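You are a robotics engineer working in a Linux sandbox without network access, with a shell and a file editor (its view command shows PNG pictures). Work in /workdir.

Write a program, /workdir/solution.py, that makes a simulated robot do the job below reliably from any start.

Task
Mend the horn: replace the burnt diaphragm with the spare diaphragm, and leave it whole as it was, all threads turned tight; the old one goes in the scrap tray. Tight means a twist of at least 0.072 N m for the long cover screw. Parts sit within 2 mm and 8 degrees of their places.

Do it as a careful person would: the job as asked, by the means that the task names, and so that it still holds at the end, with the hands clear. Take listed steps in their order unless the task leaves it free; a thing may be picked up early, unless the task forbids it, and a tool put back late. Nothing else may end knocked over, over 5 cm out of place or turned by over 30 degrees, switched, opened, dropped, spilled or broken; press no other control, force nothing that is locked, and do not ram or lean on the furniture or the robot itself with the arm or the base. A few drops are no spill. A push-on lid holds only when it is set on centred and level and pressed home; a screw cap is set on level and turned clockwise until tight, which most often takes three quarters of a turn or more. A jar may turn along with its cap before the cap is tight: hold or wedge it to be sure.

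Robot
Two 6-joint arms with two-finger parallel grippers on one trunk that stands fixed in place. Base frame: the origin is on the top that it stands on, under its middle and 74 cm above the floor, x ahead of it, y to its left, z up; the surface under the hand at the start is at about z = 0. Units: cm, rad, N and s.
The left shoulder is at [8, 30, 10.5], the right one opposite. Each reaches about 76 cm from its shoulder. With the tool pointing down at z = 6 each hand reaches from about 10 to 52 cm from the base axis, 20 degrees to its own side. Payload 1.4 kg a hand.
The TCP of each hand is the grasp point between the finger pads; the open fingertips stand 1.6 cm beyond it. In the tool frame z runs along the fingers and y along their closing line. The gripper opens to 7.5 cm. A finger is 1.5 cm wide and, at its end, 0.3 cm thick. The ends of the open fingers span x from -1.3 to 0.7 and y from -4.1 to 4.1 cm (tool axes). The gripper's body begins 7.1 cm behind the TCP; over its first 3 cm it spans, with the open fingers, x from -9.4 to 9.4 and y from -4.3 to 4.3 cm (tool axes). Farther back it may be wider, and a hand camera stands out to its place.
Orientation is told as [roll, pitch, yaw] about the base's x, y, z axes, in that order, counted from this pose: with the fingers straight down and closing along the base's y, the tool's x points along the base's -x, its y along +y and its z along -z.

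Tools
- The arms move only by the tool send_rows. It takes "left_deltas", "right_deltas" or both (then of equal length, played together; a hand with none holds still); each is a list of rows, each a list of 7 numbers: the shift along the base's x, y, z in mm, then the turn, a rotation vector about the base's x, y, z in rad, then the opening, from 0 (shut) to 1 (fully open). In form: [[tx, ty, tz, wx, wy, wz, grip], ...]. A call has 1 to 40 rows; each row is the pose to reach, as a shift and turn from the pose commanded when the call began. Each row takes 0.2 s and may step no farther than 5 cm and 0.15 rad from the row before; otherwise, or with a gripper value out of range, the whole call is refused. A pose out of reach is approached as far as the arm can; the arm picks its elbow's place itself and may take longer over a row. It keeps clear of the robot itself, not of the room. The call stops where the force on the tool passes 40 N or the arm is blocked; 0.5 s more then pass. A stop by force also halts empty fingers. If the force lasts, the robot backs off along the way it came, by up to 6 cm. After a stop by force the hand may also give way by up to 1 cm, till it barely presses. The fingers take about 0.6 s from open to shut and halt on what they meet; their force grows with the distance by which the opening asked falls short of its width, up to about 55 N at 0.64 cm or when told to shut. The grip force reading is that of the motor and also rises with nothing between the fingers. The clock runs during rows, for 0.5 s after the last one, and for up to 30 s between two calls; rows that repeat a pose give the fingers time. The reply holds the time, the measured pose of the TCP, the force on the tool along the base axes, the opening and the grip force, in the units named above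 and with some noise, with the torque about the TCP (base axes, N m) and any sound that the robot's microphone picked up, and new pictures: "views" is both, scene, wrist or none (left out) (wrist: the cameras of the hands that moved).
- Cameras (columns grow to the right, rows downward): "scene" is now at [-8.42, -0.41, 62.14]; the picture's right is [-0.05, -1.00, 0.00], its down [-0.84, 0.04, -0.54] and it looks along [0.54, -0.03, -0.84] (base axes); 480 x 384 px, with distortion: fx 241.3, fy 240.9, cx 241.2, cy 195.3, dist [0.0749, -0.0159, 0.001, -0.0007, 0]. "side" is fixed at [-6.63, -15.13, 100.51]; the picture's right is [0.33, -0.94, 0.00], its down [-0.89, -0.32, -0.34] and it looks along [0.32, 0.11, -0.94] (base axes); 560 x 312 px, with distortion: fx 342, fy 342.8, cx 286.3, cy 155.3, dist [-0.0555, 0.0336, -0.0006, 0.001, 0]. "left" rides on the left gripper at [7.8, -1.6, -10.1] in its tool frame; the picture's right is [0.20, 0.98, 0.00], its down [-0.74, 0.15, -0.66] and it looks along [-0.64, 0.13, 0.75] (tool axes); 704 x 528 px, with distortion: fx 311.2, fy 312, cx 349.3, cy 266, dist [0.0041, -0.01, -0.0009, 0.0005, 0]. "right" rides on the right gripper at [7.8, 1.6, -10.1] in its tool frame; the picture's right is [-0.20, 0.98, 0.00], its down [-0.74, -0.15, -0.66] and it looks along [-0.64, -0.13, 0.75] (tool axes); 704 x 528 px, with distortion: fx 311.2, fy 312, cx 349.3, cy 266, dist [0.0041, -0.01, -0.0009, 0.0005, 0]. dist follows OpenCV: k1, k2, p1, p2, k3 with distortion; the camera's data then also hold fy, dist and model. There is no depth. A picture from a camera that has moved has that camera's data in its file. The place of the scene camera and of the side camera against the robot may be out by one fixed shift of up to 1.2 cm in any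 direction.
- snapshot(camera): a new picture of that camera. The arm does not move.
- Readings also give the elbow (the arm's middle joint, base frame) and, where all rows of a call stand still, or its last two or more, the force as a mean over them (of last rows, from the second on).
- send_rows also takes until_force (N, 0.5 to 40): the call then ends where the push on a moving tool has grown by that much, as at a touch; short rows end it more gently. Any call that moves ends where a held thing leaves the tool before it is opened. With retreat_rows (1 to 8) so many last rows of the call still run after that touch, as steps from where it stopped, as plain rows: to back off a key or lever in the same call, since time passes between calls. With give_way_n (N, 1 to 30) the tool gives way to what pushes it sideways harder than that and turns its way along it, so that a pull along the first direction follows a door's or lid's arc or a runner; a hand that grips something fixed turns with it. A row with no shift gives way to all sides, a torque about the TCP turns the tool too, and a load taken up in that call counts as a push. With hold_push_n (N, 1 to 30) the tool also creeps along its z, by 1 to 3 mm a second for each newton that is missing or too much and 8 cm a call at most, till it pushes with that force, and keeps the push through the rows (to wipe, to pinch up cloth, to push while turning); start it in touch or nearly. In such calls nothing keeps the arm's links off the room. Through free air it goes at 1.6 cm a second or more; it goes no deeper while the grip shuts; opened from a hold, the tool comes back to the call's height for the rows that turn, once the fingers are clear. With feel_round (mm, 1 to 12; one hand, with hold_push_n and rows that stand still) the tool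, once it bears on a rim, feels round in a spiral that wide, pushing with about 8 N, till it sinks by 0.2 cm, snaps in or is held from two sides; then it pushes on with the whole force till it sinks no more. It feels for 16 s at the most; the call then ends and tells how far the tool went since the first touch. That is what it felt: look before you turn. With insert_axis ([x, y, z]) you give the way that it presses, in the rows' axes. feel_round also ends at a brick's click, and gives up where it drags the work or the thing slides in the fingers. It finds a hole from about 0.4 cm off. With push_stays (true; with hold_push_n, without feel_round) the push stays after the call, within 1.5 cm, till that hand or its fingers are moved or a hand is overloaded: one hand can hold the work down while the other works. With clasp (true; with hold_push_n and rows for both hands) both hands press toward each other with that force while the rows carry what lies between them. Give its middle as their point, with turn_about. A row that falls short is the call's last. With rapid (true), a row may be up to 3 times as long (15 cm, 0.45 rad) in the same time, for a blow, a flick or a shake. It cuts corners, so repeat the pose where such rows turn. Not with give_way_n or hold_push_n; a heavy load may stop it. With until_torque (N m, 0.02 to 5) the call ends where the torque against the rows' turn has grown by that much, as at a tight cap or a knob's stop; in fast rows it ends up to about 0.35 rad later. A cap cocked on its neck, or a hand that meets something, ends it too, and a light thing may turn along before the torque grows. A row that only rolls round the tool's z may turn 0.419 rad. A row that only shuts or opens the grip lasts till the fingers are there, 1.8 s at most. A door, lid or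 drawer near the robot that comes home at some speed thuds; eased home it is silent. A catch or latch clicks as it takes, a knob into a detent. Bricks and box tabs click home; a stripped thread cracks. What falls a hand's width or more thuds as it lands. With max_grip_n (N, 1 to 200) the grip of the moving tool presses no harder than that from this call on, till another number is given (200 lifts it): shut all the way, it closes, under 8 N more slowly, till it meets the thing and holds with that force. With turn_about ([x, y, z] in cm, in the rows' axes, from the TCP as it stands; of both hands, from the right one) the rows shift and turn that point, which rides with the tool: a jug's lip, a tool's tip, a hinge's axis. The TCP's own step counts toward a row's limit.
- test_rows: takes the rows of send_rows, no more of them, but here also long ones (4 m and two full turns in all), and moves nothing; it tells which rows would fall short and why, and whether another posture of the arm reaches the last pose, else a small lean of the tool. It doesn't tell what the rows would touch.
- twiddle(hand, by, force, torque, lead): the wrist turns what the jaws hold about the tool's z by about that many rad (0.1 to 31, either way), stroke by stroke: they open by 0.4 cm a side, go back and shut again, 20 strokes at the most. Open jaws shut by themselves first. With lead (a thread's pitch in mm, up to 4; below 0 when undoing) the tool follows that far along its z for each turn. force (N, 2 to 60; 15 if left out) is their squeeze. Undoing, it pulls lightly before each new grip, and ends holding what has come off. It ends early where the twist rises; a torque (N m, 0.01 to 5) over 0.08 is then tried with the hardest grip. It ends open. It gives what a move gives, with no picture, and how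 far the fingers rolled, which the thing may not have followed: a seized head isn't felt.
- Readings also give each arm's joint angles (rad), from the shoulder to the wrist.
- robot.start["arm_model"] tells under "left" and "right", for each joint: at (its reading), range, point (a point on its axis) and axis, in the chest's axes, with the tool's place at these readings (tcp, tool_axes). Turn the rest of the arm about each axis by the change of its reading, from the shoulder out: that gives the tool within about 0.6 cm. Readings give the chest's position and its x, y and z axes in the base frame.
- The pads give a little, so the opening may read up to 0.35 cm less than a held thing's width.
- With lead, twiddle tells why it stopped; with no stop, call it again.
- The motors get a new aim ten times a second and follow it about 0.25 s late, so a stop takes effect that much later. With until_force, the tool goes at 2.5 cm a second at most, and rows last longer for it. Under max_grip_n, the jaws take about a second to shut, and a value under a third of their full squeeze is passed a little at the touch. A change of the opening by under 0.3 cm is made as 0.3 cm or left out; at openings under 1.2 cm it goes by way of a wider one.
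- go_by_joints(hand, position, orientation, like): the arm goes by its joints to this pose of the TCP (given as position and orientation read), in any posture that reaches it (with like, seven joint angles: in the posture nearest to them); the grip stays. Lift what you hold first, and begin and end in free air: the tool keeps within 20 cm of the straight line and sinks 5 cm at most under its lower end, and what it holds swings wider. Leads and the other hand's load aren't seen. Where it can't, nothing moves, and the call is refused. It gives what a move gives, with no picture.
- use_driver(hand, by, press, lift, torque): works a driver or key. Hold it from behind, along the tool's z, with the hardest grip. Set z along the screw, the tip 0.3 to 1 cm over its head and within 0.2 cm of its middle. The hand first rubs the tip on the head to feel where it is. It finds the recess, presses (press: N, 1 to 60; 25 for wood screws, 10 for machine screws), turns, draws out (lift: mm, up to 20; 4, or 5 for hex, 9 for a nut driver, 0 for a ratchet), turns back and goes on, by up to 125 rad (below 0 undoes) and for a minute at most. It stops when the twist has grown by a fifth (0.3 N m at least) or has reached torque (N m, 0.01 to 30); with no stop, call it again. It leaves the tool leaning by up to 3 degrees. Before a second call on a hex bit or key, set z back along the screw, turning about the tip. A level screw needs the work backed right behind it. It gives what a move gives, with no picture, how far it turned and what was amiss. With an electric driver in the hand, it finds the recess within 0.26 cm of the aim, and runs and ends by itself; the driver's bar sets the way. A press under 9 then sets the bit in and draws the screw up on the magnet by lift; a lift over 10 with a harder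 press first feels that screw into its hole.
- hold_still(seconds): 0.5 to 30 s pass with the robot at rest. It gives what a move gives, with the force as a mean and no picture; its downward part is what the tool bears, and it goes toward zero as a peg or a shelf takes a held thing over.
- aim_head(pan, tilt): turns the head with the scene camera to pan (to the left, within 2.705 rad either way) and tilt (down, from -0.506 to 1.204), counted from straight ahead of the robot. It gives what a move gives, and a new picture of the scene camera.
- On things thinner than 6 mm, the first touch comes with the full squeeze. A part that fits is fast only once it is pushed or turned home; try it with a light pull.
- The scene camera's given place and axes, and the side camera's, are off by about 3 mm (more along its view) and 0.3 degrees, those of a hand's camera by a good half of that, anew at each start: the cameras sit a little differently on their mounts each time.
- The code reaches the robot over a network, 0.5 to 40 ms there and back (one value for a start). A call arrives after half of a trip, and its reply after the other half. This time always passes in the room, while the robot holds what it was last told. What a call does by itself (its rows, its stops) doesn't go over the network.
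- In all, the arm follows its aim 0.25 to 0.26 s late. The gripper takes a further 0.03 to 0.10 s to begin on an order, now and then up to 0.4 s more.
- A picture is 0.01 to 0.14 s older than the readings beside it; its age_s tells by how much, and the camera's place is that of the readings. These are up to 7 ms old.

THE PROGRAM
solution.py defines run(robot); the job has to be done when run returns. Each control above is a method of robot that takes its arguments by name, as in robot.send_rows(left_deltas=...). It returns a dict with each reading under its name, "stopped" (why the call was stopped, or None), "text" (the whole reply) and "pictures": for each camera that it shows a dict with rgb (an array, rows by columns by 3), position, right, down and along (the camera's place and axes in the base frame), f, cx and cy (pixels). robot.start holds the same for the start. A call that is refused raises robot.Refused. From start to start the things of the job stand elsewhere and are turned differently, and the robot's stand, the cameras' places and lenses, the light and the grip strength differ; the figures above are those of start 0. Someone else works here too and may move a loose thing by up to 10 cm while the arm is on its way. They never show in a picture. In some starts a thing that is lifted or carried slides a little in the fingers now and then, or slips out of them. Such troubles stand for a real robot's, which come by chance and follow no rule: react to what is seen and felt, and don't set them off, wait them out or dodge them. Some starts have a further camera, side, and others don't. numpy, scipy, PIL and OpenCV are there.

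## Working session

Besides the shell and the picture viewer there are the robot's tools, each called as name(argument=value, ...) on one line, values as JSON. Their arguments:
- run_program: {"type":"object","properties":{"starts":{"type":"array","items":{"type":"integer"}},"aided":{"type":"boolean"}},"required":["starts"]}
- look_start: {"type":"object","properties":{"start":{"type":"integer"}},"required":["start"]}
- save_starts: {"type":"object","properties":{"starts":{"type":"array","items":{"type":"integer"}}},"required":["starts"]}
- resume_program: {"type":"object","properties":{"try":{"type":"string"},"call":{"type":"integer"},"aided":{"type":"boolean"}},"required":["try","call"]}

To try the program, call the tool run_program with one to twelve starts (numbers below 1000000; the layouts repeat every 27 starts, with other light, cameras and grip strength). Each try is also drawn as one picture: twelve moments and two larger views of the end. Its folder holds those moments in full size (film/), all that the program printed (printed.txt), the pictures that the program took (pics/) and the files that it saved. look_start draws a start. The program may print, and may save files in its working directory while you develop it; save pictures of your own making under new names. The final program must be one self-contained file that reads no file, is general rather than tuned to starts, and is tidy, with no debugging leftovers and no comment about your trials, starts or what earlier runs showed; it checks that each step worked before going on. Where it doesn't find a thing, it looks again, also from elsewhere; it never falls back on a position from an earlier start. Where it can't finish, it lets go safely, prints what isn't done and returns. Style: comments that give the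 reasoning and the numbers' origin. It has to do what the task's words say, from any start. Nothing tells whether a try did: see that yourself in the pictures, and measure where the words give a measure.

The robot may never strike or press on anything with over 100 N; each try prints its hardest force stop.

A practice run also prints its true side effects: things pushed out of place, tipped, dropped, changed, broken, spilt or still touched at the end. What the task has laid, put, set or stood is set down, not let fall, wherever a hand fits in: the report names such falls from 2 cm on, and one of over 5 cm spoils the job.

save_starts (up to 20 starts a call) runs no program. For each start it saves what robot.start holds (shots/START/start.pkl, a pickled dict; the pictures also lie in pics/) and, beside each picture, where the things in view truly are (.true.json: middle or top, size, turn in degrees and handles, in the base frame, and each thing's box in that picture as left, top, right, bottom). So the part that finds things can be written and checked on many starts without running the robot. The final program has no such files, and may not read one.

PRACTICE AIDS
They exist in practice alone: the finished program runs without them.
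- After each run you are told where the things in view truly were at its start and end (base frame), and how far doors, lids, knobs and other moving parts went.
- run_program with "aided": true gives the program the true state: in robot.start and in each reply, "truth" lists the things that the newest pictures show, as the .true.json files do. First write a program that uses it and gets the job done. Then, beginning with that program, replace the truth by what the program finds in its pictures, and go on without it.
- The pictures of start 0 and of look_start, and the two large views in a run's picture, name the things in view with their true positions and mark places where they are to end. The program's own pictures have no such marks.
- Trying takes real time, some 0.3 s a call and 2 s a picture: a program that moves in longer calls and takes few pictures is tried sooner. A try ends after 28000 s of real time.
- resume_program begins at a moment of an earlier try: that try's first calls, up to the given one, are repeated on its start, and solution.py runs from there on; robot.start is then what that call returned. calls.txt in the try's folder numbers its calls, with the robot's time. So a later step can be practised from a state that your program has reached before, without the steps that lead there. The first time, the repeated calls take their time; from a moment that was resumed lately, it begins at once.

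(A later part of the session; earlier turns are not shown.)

```bash
cd /workdir; cat src/g_job.py src/h_run.py; cat dev/harness.py dev/build.py dev/mk.sh
```

```text
# ---------------------------------------------------------------- the driver and the job

# The hand holds the driver upright by its body, leaning by 45 degrees so as to reach high enough.
HOLD = hand_pose([.7, 0, 16.4], 0, np.pi / 4)
WEIGHT = 3.1                # of the driver, from the wrist's force reading
TIGHT, LOOSE = 10.7, 11.1   # the height of a screw's head in either state
RECESS = .3                 # how far the tip sinks into a head


class Job(Fitter):
    """The steps of the repair. The right hand works the driver while the left hand's camera watches."""

    def upright_at(self, tip, yaw):
        """The right hand's pose that has the driver upright with its tip there."""
        return upright(tip, yaw) @ inv(self.driver.local)

    def holster_yaw(self, height):
        """The driver's turn with its tip at that height in the block: up high the hand can't turn far."""
        bearing = self.right.bearing(self.hole())
        swing = wrap(yaw_of(self.block.pose @ self.stood) - bearing)
        return bearing + np.interp(height, (1, 7), (swing, np.clip(swing, -.35, .35)))

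    def hole(self):
        return apply(self.block.pose, STAND)

    def take_driver(self):
        arm, driver = self.right, self.driver
        for _ in range(3):
            self.inspect(self.block, arm)
            self.travel(arm, driver.pose @ shift(x=-9) @ HOLD)
            for back in (4, 0, None):
                if driver not in self.see(arm, self.block, driver):
                    break
                if back is not None:
                    arm.go(driver.pose @ shift(x=-back) @ HOLD)
            else:
                arm.settle(driver.pose @ HOLD, (.15, .15, .15), .02)
                arm.grip(0, max_grip_n=200)
                if abs(arm.width - 4.16) < .3:
                    break
                arm.grip(7.5)
            arm.go(driver.pose @ shift(x=-9) @ HOLD)
        else:
            raise GiveUp('the driver could not be gripped')
        self.stood = driver.local
        self.take(arm, driver)
        self.see(arm, driver, self.block)
        place = driver.pose[:2, 3]
        arm.forces['weight'] = (apply(driver.local, 15.5 * UP), WEIGHT * UP)
        for height in (2, 4, 6.3, 9.5):
            arm.go(self.upright_at([*place, height], self.holster_yaw(height)), pace=1)
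            if height == 6.3:
                self.mouth = arm.q, driver.local, self.block.pose
        self.see(arm, driver)

    def over_screw(self, k, height, offset=(0, 0)):
        tip = apply(self.horn.pose, [*BOLTS[k] + offset, height])
        return self.upright_at(tip, self.right.bearing(tip))

    def tip_from(self, k):
        """Where the driver's tip is: sideways from screw k, and over the table."""
        return apply(inv(self.horn.pose), self.driver.pose[:3, 3]) - [*BOLTS[k], 0]

    def watchpoints(self, k):
        """Two readings of the left arm, the nearer first, that show screw k from well apart."""
        middle, points = apply(self.horn.pose, [*BOLTS[k] / 2, 0]), []
        for swings in ((.35, .2, 0), (-.7, -.55, -.4)):
            for back, swing in itertools.product((14, 17), swings):
                q = self.left.reach(upright(middle, self.left.bearing(middle) + swing) @ hand_pose([-back, 0, 17], 0, np.pi / 4))
                if q is not None and self.room(self.left, [q])[0] > 3:
                    points.append(q)
                    break
        return sorted(points, key=lambda q: abs(q - self.left.q).max())

    def watch(self):
        """Refine the horn's and the driver's poses by the left hand's camera; False if either is missed."""
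        view = self.picture(self.left)
        return self.fit(view, self.left, self.horn) and (
            self.fit(view, self.left, self.driver) or self.fit(view, self.left, self.driver, np.repeat([.6, .04], 3)))

    def press(self, anchor, *forces):
        """Bear down with each force in turn, by aims that lead the readings anchor by the joints' give."""
        arm, aims = self.right, []
        for force in forces:
            arm.forces['press'] = (self.driver.local[:3, 3], -force * UP)
            aims.append(anchor + arm.trim + arm.strain(anchor))
        arm.send(aims)
        # The friction takes a varying part of the force, and so the give varies.
        arm.loosen(.0015)

    def aim_driver(self, k, height, offset):
        """Bring the tip to that height over screw k; False if the horn or the driver isn't seen."""
        arm = self.right
        self.travel(arm, self.over_screw(k, 12.8))
        self.driver.loosen([.1, .02, .1, .003, .015, .003], arm.pose @ shift(*PINCH))
        self.see(arm, self.driver)
        for number, q in enumerate(self.watchpoints(k)):
            self.travel(self.left, q)
            if not self.watch():
                return False
            if number == 0:
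                arm.go(self.over_screw(k, height + .2, offset), pace=.8)
        for _ in range(3):
            arm.settle(self.over_screw(k, height, offset), (.05, .05, .25), .025, self.driver.local[:3, 3])
            if not self.watch():
                return False
            if np.linalg.norm(self.tip_from(k)[:2] - offset) < .08:
                break
        return True

    def run_driver(self, k, before):
        """Sink the tip into screw k, whose head is at height before, and press till the motor has done.

        Gives the tip's height at the end, or None if it didn't get into the recess or stay there.
        """
        arm, tip = self.right, self.driver.local[:3, 3]
        arm.dip(before - RECESS - .05 - self.tip_from(k)[2], tip)
        anchor, height = arm.q, None
        self.press(anchor, 2, 4, 4)
        if self.watch() and self.tip_from(k)[2] < before - RECESS / 2 and np.linalg.norm(self.tip_from(k)[:2]) < .25:
            # The motor starts at about 8 N and needs some 3 s for the screw's 4 mm of thread.
            start = self.driver.pose[:3, 3]
            for force in (6, 8, 10, 12, 14, 14, 14, 14, 14):
                self.press(anchor, force, force)
                if np.linalg.norm((self.driver.pose[:3, 3] - start) * [1, 1, .5]) > .6:
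                    break
            else:
                self.press(anchor, 10, 7, 5, 5)
                if self.watch() and np.linalg.norm(self.tip_from(k)[:2]) < .25:
                    height = self.tip_from(k)[2]
        self.press(anchor, 3, 0, 0)
        arm.dip(12.3 - self.tip_from(k)[2], tip)
        return height

    def drive(self, k, before, after):
        """Run screw k from one height of its head to the other."""
        for offset in ((0, 0), (0, 0), (.12, 0), (-.06, .1), (-.06, -.1), (0, 0)):
            if not self.aim_driver(k, LOOSE + .35, offset):
                self.park_driver()
                self.inspect(self.horn, self.left)
                continue
            height = self.run_driver(k, before)
            if height is not None and abs(height + RECESS - after) < .2:
                return
        raise GiveUp(f'screw {k + 1} could not be turned')

    def drive_all(self, before, after):
        self.inspect(self.horn, self.left)
        self.travel(self.left, self.watchpoints(0)[0])
        for k in (2, 0, 1):
            self.drive(k, before, after)
        self.park_driver()

    def park_driver(self):
        self.travel(self.right, self.upright_at([25, -33, 14], -.15))

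    def drives_in(self):
        """Whether the way bar's green end is pushed in, which leaves the red end standing out."""
        view = self.picture(self.right)
        label, shares = labels(view), []
        for colour, side in (('green', 1), ('red', -1)):
            end = [[-.4, side * y, BAR + z] for y in (2.35, 2.55, 2.75) for z in (-.25, 0, .25)]
            u, v = view.pixel(apply(inv(view.pose) @ self.driver.pose, end)).round().astype(int).T
            shares.append(np.mean(label[v.clip(0, len(label) - 1), u] == list(MATERIALS).index(colour)))
        return shares[1] > shares[0]

    def reverse_driver(self):
        """Push the way bar's green end in with the shut fingers of the left hand."""
        left, driver = self.left, self.driver

        def poke(y):
            return driver.pose @ hand_pose([0, y, BAR - .1], -np.pi / 2, 1.3) @ shift(z=-1.9)

        # Here, above everything on the table, the bar points at the left arm and both arms have room.
        self.stand_back(left)
        self.travel(self.right, self.upright_at([26, -14, 15], .45))
        for _ in range(4):
            self.see(self.right, driver)
            if self.drives_in():
                break
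            self.travel(left, poke(12))
            left.grip(7.5)
            self.see(left, driver)
            left.grip(0, max_grip_n=20)
            left.go(poke(5))
            self.see(left, driver)
            left.settle(poke(4), (.15, .15, .15), .04, 1.9 * UP)
            # The soft arms give by about 2 cm before the bar snaps over.
            away = poke(12)
            for pose in [poke(y) for y in np.arange(3.2, -.5, -.6)]:
                left.go(pose, pace=.5)
                if 'click' in left.reply['text']:
                    break
            left.go(away)
            left.trim[:] = 0
        else:
            raise GiveUp('the driver could not be set to drive in')
        left.grip(7.5)
        self.park_driver()

    def return_driver(self):
        """Stand the driver in its hole again, feeling for the hole with the tip."""
        arm, driver = self.right, self.driver
        self.inspect(self.block, arm)
        self.see(arm, driver)
        # Going back to the readings at which the tip left the hole cancels the arm's errors.
        q, local, block = self.mouth
        moved = np.linalg.norm(self.hole() - apply(block, STAND)) > 1
        place = (self.hole() if moved else apply(arm.truly(q)[0], local[:3, 3]))[:2]
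        self.travel(arm, self.upright_at([*place, 9.5], self.holster_yaw(9.5)))
        # The hole takes a tip that is 3 mm off, so tries 4 mm apart leave no gaps.
        offsets = [(0, 0)] + [(r * np.cos(a), r * np.sin(a)) for r, n in ((.4, 6), (.8, 12))
                              for a in np.linspace(0, 2 * np.pi, n, endpoint=False)]
        for offset in offsets:
            tip = driver.local[:3, 3]
            arm.settle(arm.above(self.upright_at([*place + offset, 6.8], self.holster_yaw(7)), .9, tip), (.1, .1, .25), .025, tip)
            arm.dip(5.6 - driver.pose[2, 3], tip)
            if driver.pose[2, 3] < 6.2:
                break
            arm.dip(7.8 - driver.pose[2, 3], tip)
        else:
            raise GiveUp('the hole in the tool block was not found')
        place = driver.pose[:2, 3]
        for height in (4, 2.3, 1):
            arm.go(self.upright_at([*place, height], self.holster_yaw(height)), pace=.8)
        arm.dip(STAND[2] - .15 - driver.pose[2, 3], tip)
        if driver.pose[2, 3] > 2:
            raise GiveUp('the driver does not go down into its hole')
        away = driver.pose @ shift(x=-9) @ HOLD
        arm.held, arm.forces = None, {}
        driver.hand_to(self.block)
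        arm.opening = 1.
        arm.send([arm.q + arm.trim] * 5)
        arm.go(away)

    def open_horn(self):
        for part in (self.ring, self.burnt):
            part.put(shift(z=PARTS[part.name].seat), [.1, .1, .02, .003, .003, .03], self.horn)
        self.persist(self.cover, self.park_part)

    def clear_hands(self):
        for arm in self.arms:
            self.travel(arm, arm.folded(0))

    def steps(self):
        return [
            ('find the things', self.survey),
            ('lay the spare diaphragm ready', lambda: self.persist(self.spare, self.make_ready)),
            ('take the driver', self.take_driver),
            ('undo the cover screws', lambda: self.drive_all(TIGHT, LOOSE)),
            ('take off the cover', self.open_horn),
            ('take out the ring', lambda: self.persist(self.ring, self.park_part)),
            ('lay the burnt diaphragm in the scrap tray', lambda: self.persist(self.burnt, self.scrap)),
            ('put in the spare diaphragm', lambda: self.persist(self.spare, self.install)),
            ('put in the ring', lambda: self.persist(self.ring, self.install)),
            ('put on the cover', lambda: self.persist(self.cover, self.install)),
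            ('set the driver to drive in', self.reverse_driver),
            ('tighten the cover screws', lambda: self.drive_all(LOOSE, TIGHT)),
            ('put the driver back', self.return_driver),
            ('take the hands away', self.clear_hands)]


def run(robot):
    job = Job(robot)
    steps = job.steps()
    for number, (_, step) in enumerate(steps):
        try:
            step()
        except (GiveUp, robot.Refused) as trouble:
            print(f'Stopped: {trouble}. Not done:', '; '.join(name for name, _ in steps[number:]))
            return
from lib import *
import functools,traceback
TN={'horn':('speaker horn',0),'cover':('blue driver cover',0),'ring':('ring',0),'burnt diaphragm':('burnt diaphragm',0),'spare diaphragm':('spare diaphragm',0),
    'driver':('electric cross screwdriver shaft',0),'tool block':('tool block',0),'scrap tray':('scrap tray',0),'pad':('pink',0),'screw block':('screw block',0),'bottle':('spirit',0)}
class Rec:
    def __init__(s,r,n=0): s.r=r; s.start=r.start; s.Refused=r.Refused; s.last=dict(r.start); s.n=n; s.pic={}
    def __getattr__(s,k):
        if k.startswith('__') or k=='r': raise AttributeError(k)
        f=getattr(s.r,k)
        def g(**kw):
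            o=f(**kw); s.last={**s.last,**o}; s.n+=1
            for c,p in (o.get('pictures') or {}).items(): s.pic=dict(n=s.n,k=s.pic.get('k',-1)+1,cam=c,meta={k:v for k,v in p.items() if k!='rgb'})
            if o.get('stopped'): print('   !! STOPPED',s.n,k,o['stopped'])
            for l in o['text'].split('\n'):
                if l.strip() and not l.startswith(('left','right','chest','head','t:','picture')): print('   ##',s.n,l[:250])
            return o
        return g
def true_of(L,name):
    for t in L.get('truth') or []:
        if TN[name][0] in t['name'] and not(name=='ring' and 'ring' not in t['name'].split()): return t
def err(job,t):
    x=true_of(job.robot.last,t.name)
    if not x or not t.found: return ''
    P=t.pose
    if t.name=='driver': return 'ERR %s mm tilt %s'%(((P[:3,3]-x['pivot'])*10).round(1),((P[:2,2]-x['axis'][:2])*57).round(1))
    mid={'horn':(0,0,4.15),'cover':(.44,0,2),'ring':(0,0,.45),'tool block':(0,0,3.5),'scrap tray':(0,0,1.5),'pad':(0,0,.4),'screw block':(0,0,1.3),'bottle':(0,0,4.1)}.get(t.name,(0,0,.8))
    return 'ERR %s mm yaw %.0f tilt %s'%(((apply(P,mid)-x['centre'])*10).round(1),np.degrees(wrap(yaw_of(P)-np.radians(x['yaw']+(0 if t.name=='tool block' else 90)))),x.get('tilt'))
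_Fit=Fit; LAST=[]
import lib
class SpyFit(_Fit):
    def __init__(s,view,solids,guess,doubt,others=(),start=None):
        _Fit.__init__(s,view,solids,guess,doubt,others,start); s.args=(guess,doubt); LAST.append(s)
lib.Fit=SpyFit
DEPTH=[0]
def short(x):
    if isinstance(x,Arm): return x.side
    if isinstance(x,Thing): return x.name
    if isinstance(x,np.ndarray): return str((x[:3,3] if x.shape==(4,4) else x).round(2))
    if isinstance(x,(float,np.floating)): return '%.2f'%x
    if isinstance(x,(list,tuple)): return '('+','.join(short(y) for y in x)+')'
    if isinstance(x,View): return 'view'
    return str(x)[:40]
def traced(cls,name,result=False):
    f=getattr(cls,name)
    @functools.wraps(f)
    def g(s,*a,**k):
        tag=(s.side+'.' if isinstance(s,Arm) else '')+name+'('+', '.join(short(x) for x in a)+')'
        if not result: print(' '*DEPTH[0]+'>',tag,'#%d t%.0f'%(s.robot.n,s.robot.last['t']),flush=True)
        DEPTH[0]+=1; n0=s.robot.n
        try: r=f(s,*a,**k)
        finally: DEPTH[0]-=1
        if result:
            x=''
            if isinstance(s,Arm): x='at %s w %.2f F %s calls %d'%(s.pose[:3,3],s.width,s.reply[s.side+'_ft_force'],s.robot.n-n0)
            if name=='search' and r: x='%s yaw %.0f %s'%(a[1].pose[:3,3],np.degrees(yaw_of(a[1].pose)),err(s,a[1]))
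            print(' '*DEPTH[0]+'=',tag,short(r),x)
        elif r is not None and name not in('overview',): print(' '*DEPTH[0]+'<',name,short(r))
        return r
    setattr(cls,name,g)
for n in ('overview','hunt','inspect','pick','set_down','seat','recover','park_part','scrap','install','aim_driver','run_driver','drive','stand_back'):
    if n!='stand_back': traced(Job,n)
for n in ('search','waiting_place','drives_in'): traced(Job,n,True)
for n in ('settle','dip','grip'): traced(Arm,n,True)
_fit=Job.fit
def fit(job,view,arm,thing,*a,**k):
    cam=inv(arm.pose@arm.mount); poses={t.name:cam@t.pose for t in job.known()}
    LAST.clear(); r=_fit(job,view,arm,thing,*a,**k); F=LAST[0]; guess,doubt=F.args; wide=len(LAST)>1 and LAST[1].count>1.2*F.count+3; F=LAST[-1] if wide else F; n=job.robot.pic['n']
    print(' '*DEPTH[0]+('.' if r else 'X')+('w' if wide else ''),n,arm.side[0],thing.name,'%.2f/%d'%(F.share,F.count),'step',(gap(guess,F.pose)*[10,10,10,57,57,57]).round(1),'sd',(np.sqrt(np.diag(doubt))*[10,10,10,57,57,57]).round(1),err(job,thing))
    os.makedirs('fits',exist_ok=True); tag='fits/%03d_%s%s'%(n,thing.name.split()[0],'b' if a else '')
    cv2.imwrite(tag+'.jpg',draw(view,F,sc=2,pad=40))
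    pickle.dump(dict(pic=job.robot.pic,hidden=np.packbits(view.hidden),guess=guess,doubt=doubt,poses=poses,name=thing.name,ok=r,cam=inv(cam),fit=F.pose,truth=job.robot.last.get('truth'),width=arm.width,mount=arm.mount),open(tag+'.pkl','wb'))
    return r
Job.fit=fit
_press=Job.press
def press(job,anchor,*F):
    _press(job,anchor,*F); L=job.robot.last
    print(' '*DEPTH[0]+'p',F,'tip',job.driver.pose[:3,3],'F',L['right_ft_force'],L['right_ft_torque'])
Job.press=press
_send=Arm.send
def send(a,aims,**o):
    q0,a0,s0=a.q.copy(),a.aim.copy(),a.slack[0]
    try: return _send(a,aims,**o)
    finally:
        with open('sends.jsonl','a') as f: f.write(json.dumps(dict(n=a.robot.n,side=a.side,q0=q0.tolist(),a0=a0.tolist(),aims=np.array(aims).tolist(),q=a.q.tolist(),slack=a.slack[0],err=a.errors.tolist(),trim=a.trim.tolist(),strain=a.strain(a.q).tolist(),t=a.reply['t'],F=a.reply[a.side+'_ft_force'],w=a.width))+'\n')
Arm.send=send
def save(job,name):
    r=job.robot; job.robot=None; keep=[a.reply for a in job.arms]
    for a in job.arms: a.robot=None; a.reply={k:v for k,v in a.reply.items() if k!='pictures'}
    pickle.dump((job,r.n),open(name,'wb')); job.robot=r
    for a,k in zip(job.arms,keep): a.robot=r; a.reply=k
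def load(robot,path):
    job,n=pickle.load(open(path,'rb')); job.robot=Rec(robot,n)
    for a in job.arms: a.robot=job.robot
    for t in job.things.values(): t.solids=MODELS[t.name]
    return job
def main(robot,state=None,first=0,last=99):
    job=load(robot,state) if state else Job(Rec(robot)); t0=time.time()
    steps=job.steps()
    for k,(name,step) in enumerate(steps):
        if k<first: continue
        save(job,'s%d.pkl'%k); print('=== STEP',k,name,'call',job.robot.n,'t',job.robot.last['t'],'real %.0f'%(time.time()-t0),flush=True)
        if k>last: return job
        try: step()
        except Exception as e:
            print('FAILED',name,repr(e)); print(''.join(traceback.format_tb(e.__traceback__)[-6:]) if not isinstance(e,GiveUp) else [f.name for f in traceback.extract_tb(e.__traceback__) if f.name!='g']); return job
    print('=== DONE call',job.robot.n,'t',job.robot.last['t'],'real %.0f'%(time.time()-t0))
    return job
def load_fit(path):
    d=pickle.load(open(path,'rb')); run=os.path.dirname(os.path.dirname(path)); p=d['pic']
    k=p['k'] if 'k' in p else sorted({int(os.path.basename(x)[:3]) for x in glob.glob(run+'/fits/*.pkl')}).index(p['n'])
    f=sorted((x for x in glob.glob(run+'/pics/*.png') if not os.path.basename(x).startswith('000')),key=lambda x:int(os.path.basename(x).split('_')[0]))[k]
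    v=View({**p['meta'],'rgb':cv2.imread(f)[:,:,::-1]}); v.hidden=np.unpackbits(d['hidden']).reshape(v.hidden.shape)>0; v.pose=d['cam']; d['others']=[(MODELS[n],T) for n,T in d['poses'].items() if n!=d['name']]
    return v,d
import glob,sys
def text(parts='abcdefgh'):
    return ''.join(open(f).read() for f in sorted(glob.glob('/workdir/src/[%s]_*.py'%parts)))
if __name__=='__main__':
    open('/workdir/solution.py','w').write(text())
# usage: mk.sh [args of main]
cat > /workdir/solution.py <<EE
import sys; sys.path.insert(0,'/workdir/dev')
import harness
def run(robot):
    harness.main(robot,$1)
EE
```

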